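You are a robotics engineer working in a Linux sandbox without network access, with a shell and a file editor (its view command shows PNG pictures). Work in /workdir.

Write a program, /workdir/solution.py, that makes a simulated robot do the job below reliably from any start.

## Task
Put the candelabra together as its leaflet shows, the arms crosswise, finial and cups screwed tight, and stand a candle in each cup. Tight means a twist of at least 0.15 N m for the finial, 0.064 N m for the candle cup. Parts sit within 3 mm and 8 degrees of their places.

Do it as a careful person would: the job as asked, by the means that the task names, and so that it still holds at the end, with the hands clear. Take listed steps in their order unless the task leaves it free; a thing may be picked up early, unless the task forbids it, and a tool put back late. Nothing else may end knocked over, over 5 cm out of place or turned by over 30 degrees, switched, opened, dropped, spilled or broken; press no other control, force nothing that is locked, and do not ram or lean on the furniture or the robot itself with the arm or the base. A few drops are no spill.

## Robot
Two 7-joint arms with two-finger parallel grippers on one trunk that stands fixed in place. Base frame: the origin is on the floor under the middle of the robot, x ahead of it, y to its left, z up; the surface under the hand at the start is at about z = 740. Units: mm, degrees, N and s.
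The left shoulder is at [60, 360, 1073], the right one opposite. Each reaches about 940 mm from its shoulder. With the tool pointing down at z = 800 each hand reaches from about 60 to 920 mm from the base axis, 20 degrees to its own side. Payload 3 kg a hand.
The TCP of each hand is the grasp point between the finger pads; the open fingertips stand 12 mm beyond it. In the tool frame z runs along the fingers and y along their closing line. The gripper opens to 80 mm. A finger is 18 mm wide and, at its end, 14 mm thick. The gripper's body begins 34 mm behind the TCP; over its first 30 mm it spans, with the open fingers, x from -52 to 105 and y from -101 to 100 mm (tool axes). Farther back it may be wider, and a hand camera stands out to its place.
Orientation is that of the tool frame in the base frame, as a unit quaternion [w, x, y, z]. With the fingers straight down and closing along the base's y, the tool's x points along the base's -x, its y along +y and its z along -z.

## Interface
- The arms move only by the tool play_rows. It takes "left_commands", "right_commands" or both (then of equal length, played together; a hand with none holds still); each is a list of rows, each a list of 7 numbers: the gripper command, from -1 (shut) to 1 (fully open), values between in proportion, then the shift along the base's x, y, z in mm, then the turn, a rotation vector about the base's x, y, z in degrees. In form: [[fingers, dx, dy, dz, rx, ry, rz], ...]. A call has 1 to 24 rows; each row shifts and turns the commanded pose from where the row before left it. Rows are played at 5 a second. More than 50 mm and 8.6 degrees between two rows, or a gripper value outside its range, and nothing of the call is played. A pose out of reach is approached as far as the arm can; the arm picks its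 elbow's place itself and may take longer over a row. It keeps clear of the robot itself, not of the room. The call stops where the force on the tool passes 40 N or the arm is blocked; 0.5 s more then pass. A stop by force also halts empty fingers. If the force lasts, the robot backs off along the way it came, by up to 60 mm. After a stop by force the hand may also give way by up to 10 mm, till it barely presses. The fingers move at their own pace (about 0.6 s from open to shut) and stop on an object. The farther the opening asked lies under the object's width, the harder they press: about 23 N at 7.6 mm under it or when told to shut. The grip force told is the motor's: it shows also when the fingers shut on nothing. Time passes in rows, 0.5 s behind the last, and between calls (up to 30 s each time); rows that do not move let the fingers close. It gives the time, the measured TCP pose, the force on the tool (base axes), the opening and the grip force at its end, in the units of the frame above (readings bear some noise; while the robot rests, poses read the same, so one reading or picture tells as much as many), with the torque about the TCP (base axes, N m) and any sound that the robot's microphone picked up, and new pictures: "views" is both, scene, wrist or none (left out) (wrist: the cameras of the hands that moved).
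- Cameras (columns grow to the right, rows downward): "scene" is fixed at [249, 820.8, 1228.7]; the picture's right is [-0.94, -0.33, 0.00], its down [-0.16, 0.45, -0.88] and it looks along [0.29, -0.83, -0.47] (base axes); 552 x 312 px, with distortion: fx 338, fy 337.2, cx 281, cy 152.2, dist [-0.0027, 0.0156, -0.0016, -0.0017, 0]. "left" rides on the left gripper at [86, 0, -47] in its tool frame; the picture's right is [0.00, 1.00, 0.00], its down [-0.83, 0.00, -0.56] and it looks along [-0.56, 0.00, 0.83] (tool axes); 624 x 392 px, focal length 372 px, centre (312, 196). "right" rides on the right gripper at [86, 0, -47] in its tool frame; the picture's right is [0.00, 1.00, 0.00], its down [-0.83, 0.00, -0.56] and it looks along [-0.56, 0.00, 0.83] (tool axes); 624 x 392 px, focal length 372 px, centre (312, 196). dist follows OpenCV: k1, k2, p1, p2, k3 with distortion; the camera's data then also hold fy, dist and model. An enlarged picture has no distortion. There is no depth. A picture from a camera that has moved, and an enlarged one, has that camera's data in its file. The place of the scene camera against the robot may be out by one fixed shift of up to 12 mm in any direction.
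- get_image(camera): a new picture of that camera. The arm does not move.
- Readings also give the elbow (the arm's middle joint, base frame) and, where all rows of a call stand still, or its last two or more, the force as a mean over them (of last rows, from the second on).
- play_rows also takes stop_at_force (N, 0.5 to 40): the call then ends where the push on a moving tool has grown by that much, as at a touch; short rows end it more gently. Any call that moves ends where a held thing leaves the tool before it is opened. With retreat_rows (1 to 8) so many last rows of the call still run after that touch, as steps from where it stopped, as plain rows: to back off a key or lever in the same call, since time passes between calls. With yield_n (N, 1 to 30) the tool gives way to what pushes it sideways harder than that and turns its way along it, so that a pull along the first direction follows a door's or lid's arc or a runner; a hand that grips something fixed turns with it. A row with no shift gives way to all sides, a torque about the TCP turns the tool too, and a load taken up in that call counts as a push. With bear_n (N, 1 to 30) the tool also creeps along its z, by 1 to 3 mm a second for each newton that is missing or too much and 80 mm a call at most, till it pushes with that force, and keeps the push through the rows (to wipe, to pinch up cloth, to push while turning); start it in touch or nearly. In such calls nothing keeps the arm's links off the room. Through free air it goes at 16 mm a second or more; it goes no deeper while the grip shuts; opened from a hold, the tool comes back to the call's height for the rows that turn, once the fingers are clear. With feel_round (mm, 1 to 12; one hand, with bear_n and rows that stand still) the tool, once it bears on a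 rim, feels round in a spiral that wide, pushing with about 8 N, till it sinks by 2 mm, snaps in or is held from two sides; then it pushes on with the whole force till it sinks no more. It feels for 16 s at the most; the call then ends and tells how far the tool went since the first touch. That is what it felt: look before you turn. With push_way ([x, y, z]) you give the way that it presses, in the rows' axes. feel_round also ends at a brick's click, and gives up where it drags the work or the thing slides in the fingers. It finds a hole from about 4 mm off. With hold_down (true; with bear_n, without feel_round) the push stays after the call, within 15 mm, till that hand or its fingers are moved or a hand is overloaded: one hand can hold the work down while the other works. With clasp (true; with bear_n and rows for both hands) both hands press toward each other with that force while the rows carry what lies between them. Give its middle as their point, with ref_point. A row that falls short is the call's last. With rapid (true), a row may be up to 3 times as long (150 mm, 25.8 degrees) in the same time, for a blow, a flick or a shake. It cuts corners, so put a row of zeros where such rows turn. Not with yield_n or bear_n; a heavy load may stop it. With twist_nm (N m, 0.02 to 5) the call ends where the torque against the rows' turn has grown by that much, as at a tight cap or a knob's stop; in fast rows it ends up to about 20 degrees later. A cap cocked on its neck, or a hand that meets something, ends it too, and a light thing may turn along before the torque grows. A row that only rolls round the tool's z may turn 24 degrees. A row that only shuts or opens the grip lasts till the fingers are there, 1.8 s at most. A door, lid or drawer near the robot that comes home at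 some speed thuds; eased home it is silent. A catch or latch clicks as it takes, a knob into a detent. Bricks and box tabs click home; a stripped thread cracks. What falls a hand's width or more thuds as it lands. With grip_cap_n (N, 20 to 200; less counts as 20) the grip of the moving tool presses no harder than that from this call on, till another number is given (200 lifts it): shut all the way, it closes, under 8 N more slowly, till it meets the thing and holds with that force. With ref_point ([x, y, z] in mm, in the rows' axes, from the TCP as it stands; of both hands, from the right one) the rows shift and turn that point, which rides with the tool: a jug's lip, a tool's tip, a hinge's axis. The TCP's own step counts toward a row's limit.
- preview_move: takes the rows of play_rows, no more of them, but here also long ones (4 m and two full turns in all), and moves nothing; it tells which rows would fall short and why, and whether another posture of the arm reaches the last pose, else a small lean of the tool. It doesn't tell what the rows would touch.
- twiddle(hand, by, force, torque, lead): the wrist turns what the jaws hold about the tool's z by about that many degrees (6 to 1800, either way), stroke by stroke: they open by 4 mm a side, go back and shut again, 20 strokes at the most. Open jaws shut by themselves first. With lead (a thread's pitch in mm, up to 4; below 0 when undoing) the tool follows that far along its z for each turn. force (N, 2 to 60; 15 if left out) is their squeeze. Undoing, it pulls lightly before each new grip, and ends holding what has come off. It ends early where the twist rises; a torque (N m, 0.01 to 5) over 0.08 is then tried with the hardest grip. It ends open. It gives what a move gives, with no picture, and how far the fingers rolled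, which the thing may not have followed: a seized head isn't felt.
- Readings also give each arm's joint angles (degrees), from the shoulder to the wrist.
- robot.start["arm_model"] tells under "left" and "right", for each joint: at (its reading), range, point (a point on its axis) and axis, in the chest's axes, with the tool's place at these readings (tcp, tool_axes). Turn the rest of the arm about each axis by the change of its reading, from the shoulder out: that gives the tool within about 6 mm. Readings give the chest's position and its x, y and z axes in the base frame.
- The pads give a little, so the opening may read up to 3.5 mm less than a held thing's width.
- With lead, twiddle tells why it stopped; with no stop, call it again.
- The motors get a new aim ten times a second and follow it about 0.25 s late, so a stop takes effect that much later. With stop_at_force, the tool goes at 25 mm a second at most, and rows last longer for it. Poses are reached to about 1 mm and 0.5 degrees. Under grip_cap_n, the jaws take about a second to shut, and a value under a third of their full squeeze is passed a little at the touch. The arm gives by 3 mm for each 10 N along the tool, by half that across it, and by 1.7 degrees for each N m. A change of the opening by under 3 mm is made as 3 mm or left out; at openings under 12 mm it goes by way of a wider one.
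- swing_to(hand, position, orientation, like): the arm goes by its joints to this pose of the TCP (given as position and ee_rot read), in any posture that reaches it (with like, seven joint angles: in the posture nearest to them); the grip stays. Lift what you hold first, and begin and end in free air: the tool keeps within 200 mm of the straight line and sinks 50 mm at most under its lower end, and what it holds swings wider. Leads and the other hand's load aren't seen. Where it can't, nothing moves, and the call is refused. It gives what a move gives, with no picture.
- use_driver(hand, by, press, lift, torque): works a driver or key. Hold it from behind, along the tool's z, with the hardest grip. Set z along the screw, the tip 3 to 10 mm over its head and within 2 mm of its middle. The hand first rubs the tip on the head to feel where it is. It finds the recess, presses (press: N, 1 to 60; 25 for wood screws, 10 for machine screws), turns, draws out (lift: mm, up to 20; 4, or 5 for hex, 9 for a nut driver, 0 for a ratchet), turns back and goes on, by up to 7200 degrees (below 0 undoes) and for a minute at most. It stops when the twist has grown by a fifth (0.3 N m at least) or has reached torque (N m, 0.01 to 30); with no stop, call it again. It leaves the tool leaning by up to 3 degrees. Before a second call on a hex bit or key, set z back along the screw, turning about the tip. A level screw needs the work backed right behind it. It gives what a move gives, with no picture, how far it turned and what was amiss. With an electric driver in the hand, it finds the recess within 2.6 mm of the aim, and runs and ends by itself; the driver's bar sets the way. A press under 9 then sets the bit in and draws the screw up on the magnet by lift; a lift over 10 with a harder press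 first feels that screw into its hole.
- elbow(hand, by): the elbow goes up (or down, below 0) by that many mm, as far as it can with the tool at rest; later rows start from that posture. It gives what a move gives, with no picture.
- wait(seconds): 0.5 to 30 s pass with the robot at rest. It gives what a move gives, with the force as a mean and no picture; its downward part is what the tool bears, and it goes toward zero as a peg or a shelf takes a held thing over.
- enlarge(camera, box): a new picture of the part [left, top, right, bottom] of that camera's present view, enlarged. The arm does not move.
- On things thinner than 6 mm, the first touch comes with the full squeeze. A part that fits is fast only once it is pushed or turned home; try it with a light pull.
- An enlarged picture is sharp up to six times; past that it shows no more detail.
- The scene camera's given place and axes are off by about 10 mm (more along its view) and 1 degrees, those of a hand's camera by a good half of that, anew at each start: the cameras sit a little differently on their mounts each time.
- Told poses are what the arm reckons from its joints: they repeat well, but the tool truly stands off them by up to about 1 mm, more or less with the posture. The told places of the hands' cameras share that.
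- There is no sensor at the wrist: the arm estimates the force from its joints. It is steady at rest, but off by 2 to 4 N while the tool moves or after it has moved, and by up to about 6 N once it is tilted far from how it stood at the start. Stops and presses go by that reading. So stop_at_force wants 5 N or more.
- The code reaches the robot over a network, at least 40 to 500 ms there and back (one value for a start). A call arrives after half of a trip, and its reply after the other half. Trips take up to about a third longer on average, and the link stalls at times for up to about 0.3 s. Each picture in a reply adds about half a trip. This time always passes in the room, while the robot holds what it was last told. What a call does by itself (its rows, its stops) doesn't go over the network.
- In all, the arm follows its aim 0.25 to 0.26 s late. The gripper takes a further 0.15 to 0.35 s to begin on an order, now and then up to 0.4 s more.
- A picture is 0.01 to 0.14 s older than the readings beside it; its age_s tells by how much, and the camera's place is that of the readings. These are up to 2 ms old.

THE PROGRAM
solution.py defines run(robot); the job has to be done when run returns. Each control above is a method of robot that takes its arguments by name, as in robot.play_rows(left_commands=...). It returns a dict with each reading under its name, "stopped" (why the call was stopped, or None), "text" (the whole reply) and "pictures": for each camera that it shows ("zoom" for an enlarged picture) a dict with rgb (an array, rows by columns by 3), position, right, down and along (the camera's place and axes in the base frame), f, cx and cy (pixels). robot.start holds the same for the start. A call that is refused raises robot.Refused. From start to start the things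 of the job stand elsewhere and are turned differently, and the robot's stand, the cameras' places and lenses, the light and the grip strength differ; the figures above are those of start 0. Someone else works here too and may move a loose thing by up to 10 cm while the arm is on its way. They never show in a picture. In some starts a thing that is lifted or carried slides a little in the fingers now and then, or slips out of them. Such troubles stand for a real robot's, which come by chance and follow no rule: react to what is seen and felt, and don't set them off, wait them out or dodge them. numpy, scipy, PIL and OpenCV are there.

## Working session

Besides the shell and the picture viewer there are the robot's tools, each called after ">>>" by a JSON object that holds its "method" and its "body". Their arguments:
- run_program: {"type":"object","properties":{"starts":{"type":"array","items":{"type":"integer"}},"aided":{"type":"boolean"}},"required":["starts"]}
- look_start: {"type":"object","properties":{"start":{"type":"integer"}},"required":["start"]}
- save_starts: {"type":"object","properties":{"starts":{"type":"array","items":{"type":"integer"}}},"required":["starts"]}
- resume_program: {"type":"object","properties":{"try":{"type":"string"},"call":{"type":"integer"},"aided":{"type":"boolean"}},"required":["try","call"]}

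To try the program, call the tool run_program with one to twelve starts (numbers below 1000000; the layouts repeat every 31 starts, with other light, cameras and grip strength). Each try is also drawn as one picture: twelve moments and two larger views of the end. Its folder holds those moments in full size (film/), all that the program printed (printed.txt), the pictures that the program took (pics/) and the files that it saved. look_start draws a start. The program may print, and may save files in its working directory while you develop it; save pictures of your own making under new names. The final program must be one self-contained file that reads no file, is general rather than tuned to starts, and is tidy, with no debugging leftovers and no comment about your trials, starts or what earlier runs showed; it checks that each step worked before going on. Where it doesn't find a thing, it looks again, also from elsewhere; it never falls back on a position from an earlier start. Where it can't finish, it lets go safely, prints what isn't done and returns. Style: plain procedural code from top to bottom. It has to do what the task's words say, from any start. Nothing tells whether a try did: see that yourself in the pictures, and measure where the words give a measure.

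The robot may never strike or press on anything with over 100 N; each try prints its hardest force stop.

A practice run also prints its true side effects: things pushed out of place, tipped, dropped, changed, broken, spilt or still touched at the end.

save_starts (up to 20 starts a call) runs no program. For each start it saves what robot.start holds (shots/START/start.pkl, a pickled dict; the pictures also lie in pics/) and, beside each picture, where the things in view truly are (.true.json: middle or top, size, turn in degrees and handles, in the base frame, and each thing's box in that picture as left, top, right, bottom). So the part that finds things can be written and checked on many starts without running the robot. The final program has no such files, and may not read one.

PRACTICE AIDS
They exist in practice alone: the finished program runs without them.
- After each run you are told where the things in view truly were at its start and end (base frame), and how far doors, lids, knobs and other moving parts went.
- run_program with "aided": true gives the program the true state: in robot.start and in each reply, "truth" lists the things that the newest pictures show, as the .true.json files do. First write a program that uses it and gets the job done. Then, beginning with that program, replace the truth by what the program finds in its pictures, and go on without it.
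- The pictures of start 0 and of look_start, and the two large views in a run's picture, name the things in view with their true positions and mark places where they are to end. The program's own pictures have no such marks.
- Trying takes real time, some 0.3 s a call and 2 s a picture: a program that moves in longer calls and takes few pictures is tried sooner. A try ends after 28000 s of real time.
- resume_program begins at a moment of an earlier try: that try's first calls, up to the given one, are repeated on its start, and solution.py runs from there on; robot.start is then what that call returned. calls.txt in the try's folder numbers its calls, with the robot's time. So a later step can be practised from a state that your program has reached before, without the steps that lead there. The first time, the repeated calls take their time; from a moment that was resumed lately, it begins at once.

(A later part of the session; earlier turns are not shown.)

>>> {"method": "run_program", "body": {"starts": [0,1,2,3,4,5,6,7,8,9,10,11], "aided": true}}

```text
start 0: the program ran to its end; ended at 42 s after 14 calls; force stops 0; side effects: none; picture: runs/011_start0/film.png
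truly, at the start (base frame, mm): candelabra foot middle [473.0, -125.0, 813.0], turned 38.0 degrees; bell cover middle [663.0, 113.0, 758.0], turned -69.0 degrees; long arm middle [793.0, 25.0, 752.0], turned -80.0 degrees; black bead middle [414.0, 169.0, 758.0], turned -18.0 degrees; short arm middle [490.0, 376.0, 751.0], turned -131.0 degrees; collar middle [911.0, 216.0, 746.0], turned -116.0 degrees; votive candle middle [700.0, -264.0, 763.0], turned -98.0 degrees; votive candle middle [646.0, -329.0, 763.0], turned 46.0 degrees; votive candle middle [707.0, -431.0, 763.0], turned 80.0 degrees; votive candle middle [642.0, -516.0, 763.0], turned 11.0 degrees; finial middle [629.0, 307.0, 753.0], turned 16.0 degrees; candle cup middle [600.0, 27.0, 759.0], turned -20.0 degrees; candle cup middle [568.0, -259.0, 759.0], turned -1.0 degrees; candle cup middle [425.0, -412.0, 759.0], turned -144.0 degrees; candle cup middle [767.0, -146.0, 759.0], turned -3.0 degrees
truly, at the end (base frame, mm): candelabra foot middle [473.0, -125.0, 813.0], turned 38.0 degrees; bell cover middle [663.0, 113.0, 758.0], turned -69.0 degrees; long arm middle [793.0, 25.0, 752.0], turned -80.0 degrees; black bead middle [414.0, 169.0, 758.0], turned -18.0 degrees; short arm middle [490.0, 376.0, 751.0], turned -131.0 degrees; collar middle [911.0, 216.0, 746.0], turned -116.0 degrees; votive candle middle [700.0, -264.0, 763.0], turned -98.0 degrees; votive candle middle [646.0, -329.0, 763.0], turned 46.0 degrees; votive candle middle [707.0, -431.0, 763.0], turned 80.0 degrees; votive candle middle [642.0, -516.0, 763.0], turned 11.0 degrees; finial middle [629.0, 307.0, 753.0], turned 16.0 degrees; candle cup middle [600.0, 27.0, 759.0], turned -20.0 degrees; candle cup middle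 [568.0, -259.0, 759.0], turned -1.0 degrees; candle cup middle [425.0, -412.0, 759.0], turned -144.0 degrees; candle cup middle [767.0, -146.0, 759.0], turned -3.0 degrees
[-0.3  0.3 -0.2] [16.7, -48.5, -13.1, 158.2, -10.4, 69.8, 11.6] [np.float64(301.0), np.float64(47.0)]
[-0.2 -0.5 -0.4] [20.3, 5.5, -17.9, 110.7, 1.8, 64.1, 1.8] [np.float64(537.0), np.float64(48.0)]
[-0.9 -0.7 -0.3] [20.9, 3.5, -9.8, 113.0, 0.3, 63.5, -78.9] [np.float64(528.0), np.float64(-34.0)]
[-0.2  0.  -0.3] [36.9, 18.5, -11.1, 92.8, 3.8, 69.1, 25.0] [np.float64(604.0), np.float64(72.0)]
[-0.2  0.3 -0.4] [48.3, -19.2, -1.3, 137.9, -0.5, 61.3, 47.1] [np.float64(411.0), np.float64(92.0)]

start 1: the program ran to its end; ended at 42 s after 14 calls; force stops 0; side effects: none; picture: runs/011_start1/film.png
truly, at the start (base frame, mm): candelabra foot middle [585.0, -59.0, 813.0], turned -85.0 degrees; bell cover middle [415.0, 210.0, 758.0], turned -14.0 degrees; long arm middle [770.0, 230.0, 752.0], turned -90.0 degrees; black bead middle [749.0, 428.0, 758.0], turned 143.0 degrees; short arm middle [632.0, 178.0, 751.0], turned 1.0 degrees; collar middle [724.0, -72.0, 746.0], turned -10.0 degrees; votive candle middle [765.0, -362.0, 763.0], turned 138.0 degrees; votive candle middle [717.0, -479.0, 763.0], turned -37.0 degrees; votive candle middle [628.0, -263.0, 763.0], turned -25.0 degrees; votive candle middle [783.0, -497.0, 763.0], turned 104.0 degrees; finial middle [624.0, 268.0, 753.0], turned -56.0 degrees; candle cup middle [609.0, -378.0, 759.0], turned 122.0 degrees; candle cup middle [645.0, -196.0, 759.0], turned 77.0 degrees; candle cup middle [791.0, -216.0, 759.0], turned 38.0 degrees; candle cup middle [733.0, -137.0, 759.0], turned -128.0 degrees; candelabra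 leaflet middle [913.0, 63.0, 873.0], turned -92.0 degrees
truly, at the end (base frame, mm): candelabra foot middle [585.0, -59.0, 813.0], turned -85.0 degrees; bell cover middle [415.0, 210.0, 758.0], turned -14.0 degrees; long arm middle [770.0, 230.0, 752.0], turned -90.0 degrees; black bead middle [749.0, 428.0, 758.0], turned 143.0 degrees; short arm middle [632.0, 178.0, 751.0], turned 1.0 degrees; collar middle [724.0, -72.0, 746.0], turned -10.0 degrees; votive candle middle [765.0, -362.0, 763.0], turned 138.0 degrees; votive candle middle [717.0, -479.0, 763.0], turned -37.0 degrees; votive candle middle [628.0, -263.0, 763.0], turned -25.0 degrees; votive candle middle [783.0, -497.0, 763.0], turned 104.0 degrees; finial middle [624.0, 268.0, 753.0], turned -56.0 degrees; candle cup middle [609.0, -378.0, 759.0], turned 122.0 degrees; candle cup middle [645.0, -196.0, 759.0], turned 77.0 degrees; candle cup middle [791.0, -216.0, 759.0], turned 38.0 degrees; candle cup middle [733.0, -137.0, 759.0], turned -128.0 degrees
[-0.3  0.3 -0.3] [6.8, -47.4, -4.4, 158.4, -3.4, 69.0, 5.0] [np.float64(301.0), np.float64(47.0)]
[-0.1 -0.6  0. ] [8.1, 5.3, -5.2, 110.6, 0.5, 64.2, 2.6] [np.float64(537.0), np.float64(48.0)]
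[-0.5 -0.8  0. ] [9.5, 3.5, 1.8, 112.8, -0.4, 63.7, -78.4] [np.float64(528.0), np.float64(-34.0)]
[0.2 0.  0.1] [24.5, 18.2, 3.3, 92.8, -1.1, 69.0, 28.1] [np.float64(604.0), np.float64(72.0)]
[ 0.  -0.5  0. ] [36.0, -19.5, 10.2, 137.7, 3.8, 61.5, 43.8] [np.float64(411.0), np.float64(92.0)]

start 2: the program ran to its end; ended at 42 s after 14 calls; force stops 0; side effects: none; picture: runs/011_start2/film.png
truly, at the start (base frame, mm): candelabra foot middle [501.0, 171.0, 813.0], turned -179.0 degrees; bell cover middle [715.0, -22.0, 758.0], turned -119.0 degrees; long arm middle [697.0, 181.0, 752.0], turned -90.0 degrees; black bead middle [773.0, 359.0, 758.0], turned 75.0 degrees; short arm middle [615.0, 123.0, 751.0], turned -90.0 degrees; collar middle [639.0, 413.0, 746.0], turned 131.0 degrees; votive candle middle [674.0, -173.0, 763.0], turned -31.0 degrees; votive candle middle [540.0, -201.0, 763.0], turned -160.0 degrees; votive candle middle [603.0, -336.0, 763.0], turned 108.0 degrees; votive candle middle [518.0, -409.0, 763.0], turned -28.0 degrees; finial middle [611.0, 273.0, 753.0], turned 123.0 degrees; candle cup middle [570.0, -23.0, 759.0], turned -74.0 degrees; candle cup middle [695.0, -403.0, 759.0], turned -133.0 degrees; candle cup middle [679.0, -478.0, 759.0], turned 93.0 degrees; candle cup middle [586.0, -136.0, 759.0], turned -5.0 degrees; candelabra leaflet middle [951.0, -58.0, 873.0], turned -90.0 degrees
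truly, at the end (base frame, mm): candelabra foot middle [501.0, 171.0, 813.0], turned -179.0 degrees; bell cover middle [715.0, -22.0, 758.0], turned -119.0 degrees; long arm middle [697.0, 181.0, 752.0], turned -90.0 degrees; black bead middle [773.0, 359.0, 758.0], turned 75.0 degrees; short arm middle [615.0, 123.0, 751.0], turned -90.0 degrees; collar middle [639.0, 413.0, 746.0], turned 131.0 degrees; votive candle middle [674.0, -173.0, 763.0], turned -31.0 degrees; votive candle middle [540.0, -201.0, 763.0], turned -160.0 degrees; votive candle middle [603.0, -336.0, 763.0], turned 108.0 degrees; votive candle middle [518.0, -409.0, 763.0], turned -28.0 degrees; finial middle [611.0, 273.0, 753.0], turned 123.0 degrees; candle cup middle [570.0, -23.0, 759.0], turned -74.0 degrees; candle cup middle [695.0, -403.0, 759.0], turned -133.0 degrees; candle cup middle [679.0, -478.0, 759.0], turned 93.0 degrees; candle cup middle [586.0, -136.0, 759.0], turned -5.0 degrees
[-0.1  0.5 -0.2] [7.0, -47.4, -4.7, 158.3, -3.7, 69.0, 5.2] [np.float64(301.0), np.float64(47.0)]
[ 0.4  0.2 -0.4] [8.4, 5.4, -5.6, 110.5, 0.6, 64.2, 2.5] [np.float64(537.0), np.float64(48.0)]
[-0.6 -0.1 -0.3] [9.9, 3.5, 1.4, 112.9, -0.3, 63.7, -78.3] [np.float64(528.0), np.float64(-34.0)]
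[-0.5 -0.2 -0.2] [24.7, 18.1, 3.0, 93.0, -1.0, 68.8, 27.9] [np.float64(604.0), np.float64(72.0)]
[-0.3  0.1 -0.2] [36.6, -19.6, 9.6, 137.9, 3.6, 61.3, 43.9] [np.float64(411.0), np.float64(92.0)]

start 3: the program ran to its end; ended at 41 s after 14 calls; force stops 0; side effects: none; picture: runs/011_start3/film.png
truly, at the start (base frame, mm): candelabra foot middle [615.0, -89.0, 813.0], turned -78.0 degrees; bell cover middle [769.0, -47.0, 758.0], turned 105.0 degrees; long arm middle [463.0, 307.0, 752.0], turned -8.0 degrees; black bead middle [801.0, 225.0, 758.0], turned 67.0 degrees; short arm middle [640.0, 120.0, 751.0], turned 79.0 degrees; collar middle [432.0, 156.0, 746.0], turned -35.0 degrees; votive candle middle [410.0, -337.0, 763.0], turned -47.0 degrees; votive candle middle [558.0, -450.0, 763.0], turned 24.0 degrees; votive candle middle [463.0, -273.0, 763.0], turned 173.0 degrees; votive candle middle [606.0, -320.0, 763.0], turned -13.0 degrees; finial middle [817.0, 368.0, 753.0], turned 51.0 degrees; candle cup middle [460.0, -200.0, 759.0], turned 13.0 degrees; candle cup middle [759.0, -278.0, 759.0], turned -90.0 degrees; candle cup middle [791.0, -472.0, 759.0], turned 13.0 degrees; candle cup middle [743.0, -198.0, 759.0], turned 77.0 degrees
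truly, at the end (base frame, mm): candelabra foot middle [615.0, -89.0, 813.0], turned -78.0 degrees; bell cover middle [769.0, -47.0, 758.0], turned 105.0 degrees; long arm middle [463.0, 307.0, 752.0], turned -8.0 degrees; black bead middle [801.0, 225.0, 758.0], turned 67.0 degrees; short arm middle [640.0, 120.0, 751.0], turned 79.0 degrees; collar middle [432.0, 156.0, 746.0], turned -35.0 degrees; votive candle middle [410.0, -337.0, 763.0], turned -47.0 degrees; votive candle middle [558.0, -450.0, 763.0], turned 24.0 degrees; votive candle middle [463.0, -273.0, 763.0], turned 173.0 degrees; votive candle middle [606.0, -320.0, 763.0], turned -13.0 degrees; finial middle [817.0, 368.0, 753.0], turned 51.0 degrees; candle cup middle [460.0, -200.0, 759.0], turned 13.0 degrees; candle cup middle [759.0, -278.0, 759.0], turned -90.0 degrees; candle cup middle [791.0, -472.0, 759.0], turned 13.0 degrees; candle cup middle [743.0, -198.0, 759.0], turned 77.0 degrees
[-0.1 -0.1 -0.1] [-16.1, -49.0, 16.0, 158.0, 12.7, 70.3, -9.9] [np.float64(301.0), np.float64(47.0)]
[ 0.5  0.  -0.3] [-20.2, 5.8, 24.0, 110.5, -2.6, 64.2, 4.8] [np.float64(537.0), np.float64(48.0)]
[ 0.1 -0.5 -0.3] [-17.7, 4.1, 29.6, 112.7, -2.5, 63.7, -77.1] [np.float64(528.0), np.float64(-34.0)]
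[ 0.2  0.  -0.4] [1.1, 20.7, 30.9, 92.6, -11.4, 69.8, 34.3] [np.float64(604.0), np.float64(72.0)]
[ 0.1 -0.4  0. ] [8.8, -23.5, 35.2, 137.3, 14.7, 63.2, 34.8] [np.float64(411.0), np.float64(92.0)]

start 4: the program ran to its end; ended at 45 s after 14 calls; force stops 0; side effects: none; picture: runs/011_start4/film.png
truly, at the start (base frame, mm): candelabra foot middle [792.0, -81.0, 813.0], turned 101.0 degrees; bell cover middle [810.0, 152.0, 758.0], turned -56.0 degrees; long arm middle [534.0, -30.0, 752.0], turned 106.0 degrees; black bead middle [669.0, -61.0, 758.0], turned 52.0 degrees; short arm middle [687.0, 108.0, 751.0], turned -100.0 degrees; collar middle [803.0, 243.0, 746.0], turned 169.0 degrees; votive candle middle [626.0, -259.0, 763.0], turned 118.0 degrees; votive candle middle [690.0, -408.0, 763.0], turned -20.0 degrees; votive candle middle [549.0, -473.0, 763.0], turned 48.0 degrees; votive candle middle [750.0, -234.0, 763.0], turned -102.0 degrees; finial middle [481.0, 196.0, 753.0], turned -12.0 degrees; candle cup middle [766.0, 41.0, 759.0], turned 94.0 degrees; candle cup middle [791.0, -405.0, 759.0], turned 56.0 degrees; candle cup middle [780.0, -305.0, 759.0], turned -55.0 degrees; candle cup middle [489.0, -202.0, 759.0], turned 163.0 degrees
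truly, at the end (base frame, mm): candelabra foot middle [792.0, -81.0, 813.0], turned 101.0 degrees; bell cover middle [810.0, 152.0, 758.0], turned -56.0 degrees; long arm middle [534.0, -30.0, 752.0], turned 106.0 degrees; black bead middle [669.0, -61.0, 758.0], turned 52.0 degrees; short arm middle [687.0, 108.0, 751.0], turned -100.0 degrees; collar middle [803.0, 243.0, 746.0], turned 169.0 degrees; votive candle middle [626.0, -259.0, 763.0], turned 118.0 degrees; votive candle middle [690.0, -408.0, 763.0], turned -20.0 degrees; votive candle middle [549.0, -473.0, 763.0], turned 48.0 degrees; votive candle middle [750.0, -234.0, 763.0], turned -102.0 degrees; finial middle [481.0, 196.0, 753.0], turned -12.0 degrees; candle cup middle [766.0, 41.0, 759.0], turned 94.0 degrees; candle cup middle [791.0, -405.0, 759.0], turned 56.0 degrees; candle cup middle [780.0, -305.0, 759.0], turned -55.0 degrees; candle cup middle [489.0, -202.0, 759.0], turned 163.0 degrees
[-0.7  0.   0.3] [10.2, -47.7, -7.3, 158.3, -5.8, 69.3, 7.2] [np.float64(301.0), np.float64(47.0)]
[-0.6 -0.4  0. ] [12.2, 5.3, -9.5, 110.6, 1.0, 64.2, 2.3] [np.float64(537.0), np.float64(48.0)]
[-0.6 -0.4  0.4] [13.4, 3.4, -2.2, 112.9, -0.2, 63.6, -78.4] [np.float64(528.0), np.float64(-34.0)]
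[-0.6  0.  -0.1] [27.7, 18.1, -0.2, 92.9, -0.2, 69.1, 27.4] [np.float64(604.0), np.float64(72.0)]
[-0.5 -0.7  0.2] [39.9, -19.3, 6.6, 137.7, 2.7, 61.5, 44.7] [np.float64(411.0), np.float64(92.0)]

start 5: the program ran to its end; ended at 42 s after 14 calls; force stops 0; side effects: none; picture: runs/011_start5/film.png
truly, at the start (base frame, mm): candelabra foot middle [719.0, -6.0, 813.0], turned -36.0 degrees; bell cover middle [490.0, 229.0, 758.0], turned 161.0 degrees; long arm middle [818.0, 299.0, 752.0], turned -122.0 degrees; black bead middle [548.0, -60.0, 758.0], turned -18.0 degrees; short arm middle [565.0, 366.0, 751.0], turned 36.0 degrees; collar middle [717.0, 143.0, 746.0], turned 140.0 degrees; votive candle middle [845.0, -371.0, 763.0], turned -62.0 degrees; votive candle middle [526.0, -209.0, 763.0], turned -57.0 degrees; votive candle middle [778.0, -389.0, 763.0], turned 178.0 degrees; votive candle middle [597.0, -184.0, 763.0], turned -91.0 degrees; finial middle [642.0, 161.0, 753.0], turned -106.0 degrees; candle cup middle [780.0, -297.0, 759.0], turned 57.0 degrees; candle cup middle [362.0, -117.0, 759.0], turned 137.0 degrees; candle cup middle [713.0, -461.0, 759.0], turned -102.0 degrees; candle cup middle [414.0, -419.0, 759.0], turned 118.0 degrees
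truly, at the end (base frame, mm): candelabra foot middle [719.0, -6.0, 813.0], turned -36.0 degrees; bell cover middle [490.0, 229.0, 758.0], turned 161.0 degrees; long arm middle [818.0, 299.0, 752.0], turned -122.0 degrees; black bead middle [548.0, -60.0, 758.0], turned -18.0 degrees; short arm middle [565.0, 366.0, 751.0], turned 36.0 degrees; collar middle [717.0, 143.0, 746.0], turned 140.0 degrees; votive candle middle [845.0, -371.0, 763.0], turned -62.0 degrees; votive candle middle [526.0, -209.0, 763.0], turned -57.0 degrees; votive candle middle [778.0, -389.0, 763.0], turned 178.0 degrees; votive candle middle [597.0, -184.0, 763.0], turned -91.0 degrees; finial middle [642.0, 161.0, 753.0], turned -106.0 degrees; candle cup middle [780.0, -297.0, 759.0], turned 57.0 degrees; candle cup middle [362.0, -117.0, 759.0], turned 137.0 degrees; candle cup middle [713.0, -461.0, 759.0], turned -102.0 degrees; candle cup middle [414.0, -419.0, 759.0], turned 118.0 degrees
[-0.3  0.3  0. ] [6.7, -47.3, -4.3, 158.2, -3.5, 69.1, 5.0] [np.float64(301.0), np.float64(47.0)]
[-0.5  0.1 -0.3] [8.0, 5.3, -5.2, 110.6, 0.5, 64.2, 2.5] [np.float64(537.0), np.float64(48.0)]
[-0.5 -0.1  0.1] [9.4, 3.5, 1.8, 112.8, -0.4, 63.7, -78.4] [np.float64(528.0), np.float64(-34.0)]
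[-0.4 -0.1  0. ] [24.4, 18.1, 3.4, 92.9, -1.3, 69.0, 28.1] [np.float64(604.0), np.float64(72.0)]
[ 0.1  0.5 -0.2] [36.0, -19.6, 10.1, 137.9, 3.9, 61.4, 43.7] [np.float64(411.0), np.float64(92.0)]

start 6: the program ran to its end; ended at 45 s after 14 calls; force stops 0; side effects: none; picture: runs/011_start6/film.png
truly, at the start (base frame, mm): candelabra foot middle [796.0, -29.0, 813.0], turned -76.0 degrees; bell cover middle [736.0, 334.0, 758.0], turned 113.0 degrees; long arm middle [829.0, 234.0, 752.0], turned -98.0 degrees; black bead middle [596.0, -28.0, 758.0], turned -170.0 degrees; short arm middle [634.0, 359.0, 751.0], turned 99.0 degrees; collar middle [506.0, 25.0, 746.0], turned -21.0 degrees; votive candle middle [782.0, -441.0, 763.0], turned -157.0 degrees; votive candle middle [683.0, -276.0, 763.0], turned -22.0 degrees; votive candle middle [537.0, -209.0, 763.0], turned -161.0 degrees; votive candle middle [795.0, -335.0, 763.0], turned -92.0 degrees; finial middle [672.0, 46.0, 753.0], turned -53.0 degrees; candle cup middle [747.0, -220.0, 759.0], turned 94.0 degrees; candle cup middle [487.0, -280.0, 759.0], turned -145.0 degrees; candle cup middle [667.0, -109.0, 759.0], turned 67.0 degrees; candle cup middle [816.0, -227.0, 759.0], turned 129.0 degrees
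truly, at the end (base frame, mm): candelabra foot middle [796.0, -29.0, 813.0], turned -76.0 degrees; bell cover middle [736.0, 334.0, 758.0], turned 113.0 degrees; long arm middle [829.0, 234.0, 752.0], turned -98.0 degrees; black bead middle [596.0, -28.0, 758.0], turned -170.0 degrees; short arm middle [634.0, 359.0, 751.0], turned 99.0 degrees; collar middle [506.0, 25.0, 746.0], turned -21.0 degrees; votive candle middle [782.0, -441.0, 763.0], turned -157.0 degrees; votive candle middle [683.0, -276.0, 763.0], turned -22.0 degrees; votive candle middle [537.0, -209.0, 763.0], turned -161.0 degrees; votive candle middle [795.0, -335.0, 763.0], turned -92.0 degrees; finial middle [672.0, 46.0, 753.0], turned -53.0 degrees; candle cup middle [747.0, -220.0, 759.0], turned 94.0 degrees; candle cup middle [487.0, -280.0, 759.0], turned -145.0 degrees; candle cup middle [667.0, -109.0, 759.0], turned 67.0 degrees; candle cup middle [816.0, -227.0, 759.0], turned 129.0 degrees
[ 0.   0.1 -0.1] [13.3, -47.9, -10.1, 158.2, -8.0, 69.5, 9.1] [np.float64(301.0), np.float64(47.0)]
[0.1 0.2 0.2] [16.0, 5.5, -13.5, 110.5, 1.4, 64.2, 1.9] [np.float64(537.0), np.float64(48.0)]
[-0.3  0.3  0. ] [16.9, 3.4, -5.9, 113.0, 0.4, 63.4, -79.2] [np.float64(528.0), np.float64(-34.0)]
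[-0.3  0.   0.4] [33.9, 18.4, -7.6, 92.5, 2.5, 69.5, 25.8] [np.float64(604.0), np.float64(72.0)]
[0.5 0.4 0.1] [42.8, -19.2, 3.7, 137.7, 1.4, 61.5, 45.7] [np.float64(411.0), np.float64(92.0)]

start 7: the program ran to its end; ended at 42 s after 14 calls; force stops 0; side effects: none; picture: runs/011_start7/film.png
truly, at the start (base frame, mm): candelabra foot middle [740.0, -83.0, 813.0], turned 11.0 degrees; bell cover middle [503.0, -109.0, 758.0], turned -56.0 degrees; long arm middle [908.0, 260.0, 752.0], turned -18.0 degrees; black bead middle [685.0, 319.0, 758.0], turned 16.0 degrees; short arm middle [718.0, 142.0, 751.0], turned 92.0 degrees; collar middle [615.0, 158.0, 746.0], turned 57.0 degrees; votive candle middle [726.0, -332.0, 763.0], turned -147.0 degrees; votive candle middle [629.0, -487.0, 763.0], turned 78.0 degrees; votive candle middle [403.0, -288.0, 763.0], turned 59.0 degrees; votive candle middle [625.0, -208.0, 763.0], turned 92.0 degrees; finial middle [416.0, 123.0, 753.0], turned -78.0 degrees; candle cup middle [625.0, 77.0, 759.0], turned -86.0 degrees; candle cup middle [614.0, -146.0, 759.0], turned -17.0 degrees; candle cup middle [597.0, -40.0, 759.0], turned 97.0 degrees; candle cup middle [525.0, -229.0, 759.0], turned -19.0 degrees
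truly, at the end (base frame, mm): candelabra foot middle [740.0, -83.0, 813.0], turned 11.0 degrees; bell cover middle [503.0, -109.0, 758.0], turned -56.0 degrees; long arm middle [908.0, 260.0, 752.0], turned -18.0 degrees; black bead middle [685.0, 319.0, 758.0], turned 16.0 degrees; short arm middle [718.0, 142.0, 751.0], turned 92.0 degrees; collar middle [615.0, 158.0, 746.0], turned 57.0 degrees; votive candle middle [726.0, -332.0, 763.0], turned -147.0 degrees; votive candle middle [629.0, -487.0, 763.0], turned 78.0 degrees; votive candle middle [403.0, -288.0, 763.0], turned 59.0 degrees; votive candle middle [625.0, -208.0, 763.0], turned 92.0 degrees; finial middle [416.0, 123.0, 753.0], turned -78.0 degrees; candle cup middle [625.0, 77.0, 759.0], turned -86.0 degrees; candle cup middle [614.0, -146.0, 759.0], turned -17.0 degrees; candle cup middle [597.0, -40.0, 759.0], turned 97.0 degrees; candle cup middle [525.0, -229.0, 759.0], turned -19.0 degrees
[ 0.   0.3 -0.2] [5.0, -47.3, -2.8, 158.3, -2.2, 68.9, 3.8] [np.float64(301.0), np.float64(47.0)]
[-0.1 -0.3  0.1] [5.9, 5.3, -3.0, 110.6, 0.3, 64.1, 2.7] [np.float64(537.0), np.float64(48.0)]
[-0.4 -0.5 -0.3] [7.5, 3.5, 3.8, 112.9, -0.5, 63.5, -78.5] [np.float64(528.0), np.float64(-34.0)]
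[-0.1 -0.4 -0.4] [22.9, 18.3, 5.2, 92.8, -1.9, 69.0, 28.5] [np.float64(604.0), np.float64(72.0)]
[-0.3 -0.3 -0.1] [33.7, -19.6, 12.4, 137.7, 4.6, 61.6, 43.1] [np.float64(411.0), np.float64(92.0)]

start 8: the program ran to its end; ended at 43 s after 14 calls; force stops 0; side effects: none; picture: runs/011_start8/film.png
truly, at the start (base frame, mm): candelabra foot middle [679.0, -106.0, 813.0], turned 8.0 degrees; bell cover middle [504.0, 173.0, 758.0], turned -52.0 degrees; long arm middle [602.0, 379.0, 752.0], turned -124.0 degrees; black bead middle [348.0, 226.0, 758.0], turned 164.0 degrees; short arm middle [692.0, 164.0, 751.0], turned 46.0 degrees; collar middle [521.0, 47.0, 746.0], turned 86.0 degrees; votive candle middle [536.0, -241.0, 763.0], turned -29.0 degrees; votive candle middle [611.0, -226.0, 763.0], turned 56.0 degrees; votive candle middle [713.0, -547.0, 763.0], turned -1.0 degrees; votive candle middle [648.0, -297.0, 763.0], turned -95.0 degrees; finial middle [689.0, 14.0, 753.0], turned 50.0 degrees; candle cup middle [375.0, -170.0, 759.0], turned -119.0 degrees; candle cup middle [543.0, -56.0, 759.0], turned 168.0 degrees; candle cup middle [740.0, -393.0, 759.0], turned -52.0 degrees; candle cup middle [739.0, -278.0, 759.0], turned 39.0 degrees; candelabra leaflet middle [903.0, -36.0, 873.0], turned -91.0 degrees
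truly, at the end (base frame, mm): candelabra foot middle [679.0, -106.0, 813.0], turned 8.0 degrees; bell cover middle [504.0, 173.0, 758.0], turned -52.0 degrees; long arm middle [602.0, 379.0, 752.0], turned -124.0 degrees; black bead middle [348.0, 226.0, 758.0], turned 164.0 degrees; short arm middle [692.0, 164.0, 751.0], turned 46.0 degrees; collar middle [521.0, 47.0, 746.0], turned 86.0 degrees; votive candle middle [536.0, -241.0, 763.0], turned -29.0 degrees; votive candle middle [611.0, -226.0, 763.0], turned 56.0 degrees; votive candle middle [713.0, -547.0, 763.0], turned -1.0 degrees; votive candle middle [648.0, -297.0, 763.0], turned -95.0 degrees; finial middle [689.0, 14.0, 753.0], turned 50.0 degrees; candle cup middle [375.0, -170.0, 759.0], turned -119.0 degrees; candle cup middle [543.0, -56.0, 759.0], turned 168.0 degrees; candle cup middle [740.0, -393.0, 759.0], turned -52.0 degrees; candle cup middle [739.0, -278.0, 759.0], turned 39.0 degrees
[ 0.2 -0.2 -0.1] [3.8, -47.3, -1.7, 158.3, -1.4, 68.8, 3.1] [np.float64(301.0), np.float64(47.0)]
[ 0.1  0.3 -0.3] [4.5, 5.3, -1.6, 110.6, 0.1, 64.0, 2.8] [np.float64(537.0), np.float64(48.0)]
[-0.4 -0.5 -0.5] [6.1, 3.5, 5.2, 112.9, -0.5, 63.5, -78.2] [np.float64(528.0), np.float64(-34.0)]
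[ 0.4 -0.2 -0.5] [21.9, 18.5, 6.4, 92.5, -2.3, 69.3, 28.9] [np.float64(604.0), np.float64(72.0)]
[ 0.5 -0.1 -0.3] [30.3, -19.7, 15.5, 137.6, 5.8, 61.9, 42.3] [np.float64(411.0), np.float64(92.0)]

start 9: the program ran to its end; ended at 41 s after 14 calls; force stops 0; side effects: none; picture: runs/011_start9/film.png
truly, at the start (base frame, mm): candelabra foot middle [576.0, -145.0, 813.0], turned -18.0 degrees; bell cover middle [631.0, 309.0, 758.0], turned 102.0 degrees; long arm middle [390.0, 228.0, 752.0], turned -97.0 degrees; black bead middle [824.0, 239.0, 758.0], turned 70.0 degrees; short arm middle [688.0, 54.0, 751.0], turned 86.0 degrees; collar middle [783.0, 112.0, 746.0], turned 117.0 degrees; votive candle middle [787.0, -215.0, 763.0], turned 58.0 degrees; votive candle middle [623.0, -264.0, 763.0], turned -80.0 degrees; votive candle middle [590.0, -335.0, 763.0], turned 31.0 degrees; votive candle middle [758.0, -42.0, 763.0], turned 130.0 degrees; finial middle [657.0, 196.0, 753.0], turned -29.0 degrees; candle cup middle [378.0, -233.0, 759.0], turned -178.0 degrees; candle cup middle [841.0, -427.0, 759.0], turned 103.0 degrees; candle cup middle [539.0, 14.0, 759.0], turned -21.0 degrees; candle cup middle [746.0, -537.0, 759.0], turned 15.0 degrees
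truly, at the end (base frame, mm): candelabra foot middle [576.0, -145.0, 813.0], turned -18.0 degrees; bell cover middle [631.0, 309.0, 758.0], turned 102.0 degrees; long arm middle [390.0, 228.0, 752.0], turned -97.0 degrees; black bead middle [824.0, 239.0, 758.0], turned 70.0 degrees; short arm middle [688.0, 54.0, 751.0], turned 86.0 degrees; collar middle [783.0, 112.0, 746.0], turned 117.0 degrees; votive candle middle [787.0, -215.0, 763.0], turned 58.0 degrees; votive candle middle [623.0, -264.0, 763.0], turned -80.0 degrees; votive candle middle [590.0, -335.0, 763.0], turned 31.0 degrees; votive candle middle [758.0, -42.0, 763.0], turned 130.0 degrees; finial middle [657.0, 196.0, 753.0], turned -29.0 degrees; candle cup middle [378.0, -233.0, 759.0], turned -178.0 degrees; candle cup middle [841.0, -427.0, 759.0], turned 103.0 degrees; candle cup middle [539.0, 14.0, 759.0], turned -21.0 degrees; candle cup middle [746.0, -537.0, 759.0], turned 15.0 degrees
[ 0.3 -0.2 -0.1] [10.0, -47.5, -7.2, 158.2, -5.7, 69.2, 7.2] [np.float64(301.0), np.float64(47.0)]
[-0.4 -0.5 -0.4] [12.0, 5.3, -9.3, 110.7, 1.0, 64.1, 2.3] [np.float64(537.0), np.float64(48.0)]
[-0.6 -0.9  0.1] [13.3, 3.4, -2.0, 113.0, -0.2, 63.5, -78.7] [np.float64(528.0), np.float64(-34.0)]
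[-0.4  0.2  0.3] [27.5, 18.1, -0.1, 92.9, -0.1, 69.0, 27.3] [np.float64(604.0), np.float64(72.0)]
[-0.6 -0.4  0.1] [39.6, -19.3, 6.9, 137.7, 2.4, 61.5, 44.8] [np.float64(411.0), np.float64(92.0)]

start 10: the program ran to its end; ended at 44 s after 14 calls; force stops 0; side effects: none; picture: runs/011_start10/film.png
truly, at the start (base frame, mm): candelabra foot middle [613.0, -17.0, 813.0], turned -114.0 degrees; bell cover middle [466.0, 106.0, 758.0], turned 11.0 degrees; long arm middle [781.0, 164.0, 752.0], turned 71.0 degrees; black bead middle [827.0, 338.0, 758.0], turned -27.0 degrees; short arm middle [643.0, 253.0, 751.0], turned -88.0 degrees; collar middle [555.0, 216.0, 746.0], turned -103.0 degrees; votive candle middle [509.0, -405.0, 763.0], turned 125.0 degrees; votive candle middle [778.0, -330.0, 763.0], turned -2.0 degrees; votive candle middle [695.0, -463.0, 763.0], turned 86.0 degrees; votive candle middle [468.0, -107.0, 763.0], turned -177.0 degrees; finial middle [722.0, 422.0, 753.0], turned -26.0 degrees; candle cup middle [623.0, -261.0, 759.0], turned -91.0 degrees; candle cup middle [862.0, -353.0, 759.0], turned 13.0 degrees; candle cup middle [514.0, -309.0, 759.0], turned 28.0 degrees; candle cup middle [705.0, -221.0, 759.0], turned -108.0 degrees; candelabra leaflet middle [954.0, -40.0, 873.0], turned -90.0 degrees
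truly, at the end (base frame, mm): candelabra foot middle [613.0, -17.0, 813.0], turned -114.0 degrees; bell cover middle [466.0, 106.0, 758.0], turned 11.0 degrees; long arm middle [781.0, 164.0, 752.0], turned 71.0 degrees; black bead middle [827.0, 338.0, 758.0], turned -27.0 degrees; short arm middle [643.0, 253.0, 751.0], turned -88.0 degrees; collar middle [555.0, 216.0, 746.0], turned -103.0 degrees; votive candle middle [509.0, -405.0, 763.0], turned 125.0 degrees; votive candle middle [778.0, -330.0, 763.0], turned -2.0 degrees; votive candle middle [695.0, -463.0, 763.0], turned 86.0 degrees; votive candle middle [468.0, -107.0, 763.0], turned -177.0 degrees; finial middle [722.0, 422.0, 753.0], turned -26.0 degrees; candle cup middle [623.0, -261.0, 759.0], turned -91.0 degrees; candle cup middle [862.0, -353.0, 759.0], turned 13.0 degrees; candle cup middle [514.0, -309.0, 759.0], turned 28.0 degrees; candle cup middle [705.0, -221.0, 759.0], turned -108.0 degrees
[ 0.   0.8 -0.2] [7.0, -47.4, -4.7, 158.3, -3.7, 69.0, 5.1] [np.float64(301.0), np.float64(47.0)]
[-0.1  0.3 -0.2] [8.4, 5.3, -5.6, 110.6, 0.6, 64.2, 2.5] [np.float64(537.0), np.float64(48.0)]
[-0.6  0.  -0.5] [9.9, 3.5, 1.3, 113.0, -0.3, 63.6, -78.4] [np.float64(528.0), np.float64(-34.0)]
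[-0.4  0.1 -0.1] [24.8, 18.2, 3.0, 92.8, -1.0, 69.1, 28.0] [np.float64(604.0), np.float64(72.0)]
[ 0.1  0.6 -0.2] [36.6, -19.5, 9.5, 137.8, 3.6, 61.6, 43.8] [np.float64(411.0), np.float64(92.0)]

start 11: the program ran to its end; ended at 41 s after 14 calls; force stops 0; side effects: none; picture: runs/011_start11/film.png
truly, at the start (base frame, mm): candelabra foot middle [646.0, -25.0, 813.0], turned -178.0 degrees; bell cover middle [564.0, -222.0, 758.0], turned 109.0 degrees; long arm middle [839.0, 264.0, 752.0], turned 1.0 degrees; black bead middle [754.0, 30.0, 758.0], turned -154.0 degrees; short arm middle [540.0, 139.0, 751.0], turned -162.0 degrees; collar middle [699.0, 159.0, 746.0], turned 33.0 degrees; votive candle middle [858.0, -328.0, 763.0], turned -177.0 degrees; votive candle middle [373.0, -419.0, 763.0], turned 33.0 degrees; votive candle middle [621.0, -372.0, 763.0], turned -114.0 degrees; votive candle middle [656.0, -441.0, 763.0], turned -15.0 degrees; finial middle [515.0, -72.0, 753.0], turned 55.0 degrees; candle cup middle [652.0, -259.0, 759.0], turned 126.0 degrees; candle cup middle [743.0, -326.0, 759.0], turned 69.0 degrees; candle cup middle [449.0, -325.0, 759.0], turned 109.0 degrees; candle cup middle [614.0, -543.0, 759.0], turned 78.0 degrees
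truly, at the end (base frame, mm): candelabra foot middle [646.0, -25.0, 813.0], turned -178.0 degrees; bell cover middle [564.0, -222.0, 758.0], turned 109.0 degrees; long arm middle [839.0, 264.0, 752.0], turned 1.0 degrees; black bead middle [754.0, 30.0, 758.0], turned -154.0 degrees; short arm middle [540.0, 139.0, 751.0], turned -162.0 degrees; collar middle [699.0, 159.0, 746.0], turned 33.0 degrees; votive candle middle [858.0, -328.0, 763.0], turned -177.0 degrees; votive candle middle [373.0, -419.0, 763.0], turned 33.0 degrees; votive candle middle [621.0, -372.0, 763.0], turned -114.0 degrees; votive candle middle [656.0, -441.0, 763.0], turned -15.0 degrees; finial middle [515.0, -72.0, 753.0], turned 55.0 degrees; candle cup middle [652.0, -259.0, 759.0], turned 126.0 degrees; candle cup middle [743.0, -326.0, 759.0], turned 69.0 degrees; candle cup middle [449.0, -325.0, 759.0], turned 109.0 degrees; candle cup middle [614.0, -543.0, 759.0], turned 78.0 degrees
[-0.2 -0.1 -0.4] [-15.6, -49.0, 15.6, 158.0, 12.4, 70.3, -9.5] [np.float64(301.0), np.float64(47.0)]
[ 0.2  0.1 -0.1] [-19.6, 5.8, 23.3, 110.6, -2.5, 64.2, 4.7] [np.float64(537.0), np.float64(48.0)]
[-0.8 -0.3 -0.4] [-17.0, 3.9, 28.9, 112.9, -2.4, 63.7, -77.1] [np.float64(528.0), np.float64(-34.0)]
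[ 0.1 -0.1  0. ] [1.8, 20.7, 30.0, 92.3, -10.8, 70.1, 34.1] [np.float64(604.0), np.float64(72.0)]
[ 0.3 -0.4 -0.2] [9.4, -23.3, 34.6, 137.2, 14.7, 63.3, 35.1] [np.float64(411.0), np.float64(92.0)]
```

```bash
ls /workdir/runs
```

```text
002_start1
004_start0
005_start0
006_start0
007_start0
008_start1
009_start1
010_start1
011_start0
011_start1
011_start10
011_start11
011_start2
011_start3
011_start4
011_start5
011_start6
011_start7
011_start8
011_start9
```

```bash
cd /workdir; ls; ls src dev runs; wc -l src/* dev/*; cat src/a_head.py src/b_shapes.py
```

```text
dev
lay.png
lay.py
ortho.py
pics
reach.py
runs
sc_a.png
sc_b.png
sc_c.png
shots
solution.py
src
start0
tab.py
tab.txt
v.png
dev:
cal0.pkl
cal0.py
e1.py
e2.py
e3.py
e4.py
e5.py
e6.py
e7.py
e8.py
lib0.py
mont.py
vis.py

runs:
002_start1
004_start0
005_start0
006_start0
007_start0
008_start1
009_start1
010_start1
011_start0
011_start1
011_start10
011_start11
011_start2
011_start3
011_start4
011_start5
011_start6
011_start7
011_start8
011_start9

src:
a_head.py
b_shapes.py
c_fit.py
d_arm.py
   70 src/a_head.py
   48 src/b_shapes.py
  168 src/c_fit.py
   86 src/d_arm.py
    2 dev/cal0.pkl
   33 dev/cal0.py
   12 dev/e1.py
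   31 dev/e2.py
   23 dev/e3.py
   31 dev/e4.py
   29 dev/e5.py
   43 dev/e6.py
   37 dev/e7.py
   17 dev/e8.py
   78 dev/lib0.py
   17 dev/mont.py
   18 dev/vis.py
  743 total
"""Assembles the candelabra: bell cover, long arm, bead, short arm, collar, finial, cups, candles.

Units are mm and degrees. A pose is a 4 x 4 matrix. A thing's own frame has its origin in the
middle of its underside and z along its axis; an arm runs along its own x.
"""
import cv2
import numpy as np
from scipy import ndimage
from scipy.optimize import least_squares
from scipy.spatial.transform import Rotation

TABLE = 740.0
UP = np.array([0.0, 0.0, 1.0])
HANDS = ("left", "right")


# ---------------------------------------------------------------- poses

def turn(vector):
    """The rotation matrix of a rotation vector in degrees."""
    return cv2.Rodrigues(np.radians(np.asarray(vector, float)))[0]


def turn_vector(rotation):
    return np.degrees(Rotation.from_matrix(rotation).as_rotvec())


def make_pose(position, rotation=np.eye(3)):
    pose = np.eye(4)
    pose[:3, :3] = rotation
    pose[:3, 3] = position
    return pose


def inverse(pose):
    return make_pose(-pose[:3, :3].T @ pose[:3, 3], pose[:3, :3].T)


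def apply(pose, points):
    return np.asarray(points, float) @ pose[:3, :3].T + pose[:3, 3]


def shifted(pose, step):
    return make_pose(pose[:3, 3] + step, pose[:3, :3])


def wrap(angle, period=360.0):
    return (angle + period / 2) % period - period / 2


def heading(vector):
    return np.degrees(np.arctan2(vector[1], vector[0]))


def way(angle):
    return np.array([np.cos(np.radians(angle)), np.sin(np.radians(angle)), 0.0])


def angle_between(a, b):
    return np.degrees(np.arccos(np.clip(np.dot(a, b), -1, 1)))


def tool_axes(yaw, pitch=0.0, roll=0.0):
    """Fingers down, the camera looking toward yaw; pitch lifts the fingers that way."""
    return turn([0, 0, yaw]) @ turn([0, -pitch, 0]) @ turn([roll, 0, 0]) @ np.diag([-1.0, 1.0, -1.0])


def tool_yaw(pose):
    return heading(pose[:3, 1]) - 90.0


# ---------------------------------------------------------------- shapes
# A shape is a list of convex pieces, each a set of corner points.

def ring(radius, z, count=40, x=0.0):
    a = (np.arange(count) + 0.5) * 2 * np.pi / count
    return np.stack([x + radius * np.cos(a), radius * np.sin(a), np.full(count, float(z))], 1)


def lathe(*profiles, count=40, x=0.0):
    """Turned pieces, each from a convex list of (radius, height)."""
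    return [np.vstack([ring(r, z, count, x) for r, z in profile]) for profile in profiles]


def block(xs, ys, zs):
    return np.array([[x, y, z] for x in xs for y in ys for z in zs], float)


def arm_shape(span, dish_top, tube):
    """A hub, and on each side a tube along the points (x, z) and a dish with its stud."""
    pieces = lathe([(14.0, 0), (14.0, 13), (13.0, 14)])
    around = ring(4.5, 0, 16)
    for side in (-1, 1):
        pieces += lathe([(9.0, 0), (9.0, dish_top - 2.5)], [(22.0, dish_top - 2.5), (22.0, dish_top)],
                        [(2.5, dish_top), (2.5, dish_top + 7), (1.6, dish_top + 8)], x=side * span)
        hoops = [around[:, [2, 0, 1]] + [side * x, 0, z] for x, z in tube]
        pieces += [np.vstack(pair) for pair in zip(hoops, hoops[1:])]
    return pieces


SPAN = {"long arm": 100.0, "short arm": 64.0}
DISH_TOP = {"long arm": 16.0, "short arm": 15.0}
POST = (lathe([(7.07, 20), (7.07, 127), (5.7, 128)], count=4)
        + lathe([(2.9, 128), (2.9, 143.8), (2.0, 145)], count=24))
SHAPE = {
    "foot": lathe([(64, 0), (64, 16), (60, 20)], count=72),
    "post": POST,
    "bell cover": lathe([(27, 0), (27, 3), (23.5, 10), (15.5, 17)], [(15.5, 17), (12.5, 26)],
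                        [(12.5, 26), (13.6, 36)]),
    "long arm": arm_shape(100, 16, [(12, 7), (28, 10), (42, 17), (54, 19), (66, 16), (80, 9), (94, 7)]),
    "bead": lathe([(11.2, 0), (15.5, 5), (18.2, 11), (19, 18), (18.2, 25), (15.5, 31), (11.2, 36)]),
    "short arm": arm_shape(64, 15, [(12, 7), (58, 7)]),
    "collar": lathe([(12, 0), (15.5, 3), (15.5, 9), (12, 12)]),
    "finial": lathe([(12, 0), (12, 4.5), (8.7, 9)], [(8.7, 9), (8.7, 16)],
                    [(9.8, 16), (13.3, 22.3), (13.3, 36), (0.1, 49)]),
    "cup": lathe([(12.3, 0), (12.3, 11)], [(17, 11), (22, 20), (22, 37.5), (21.3, 39)]),
    "candle": lathe([(17.5, 0), (17.5, 45.5), (16.8, 47)]),
}
```

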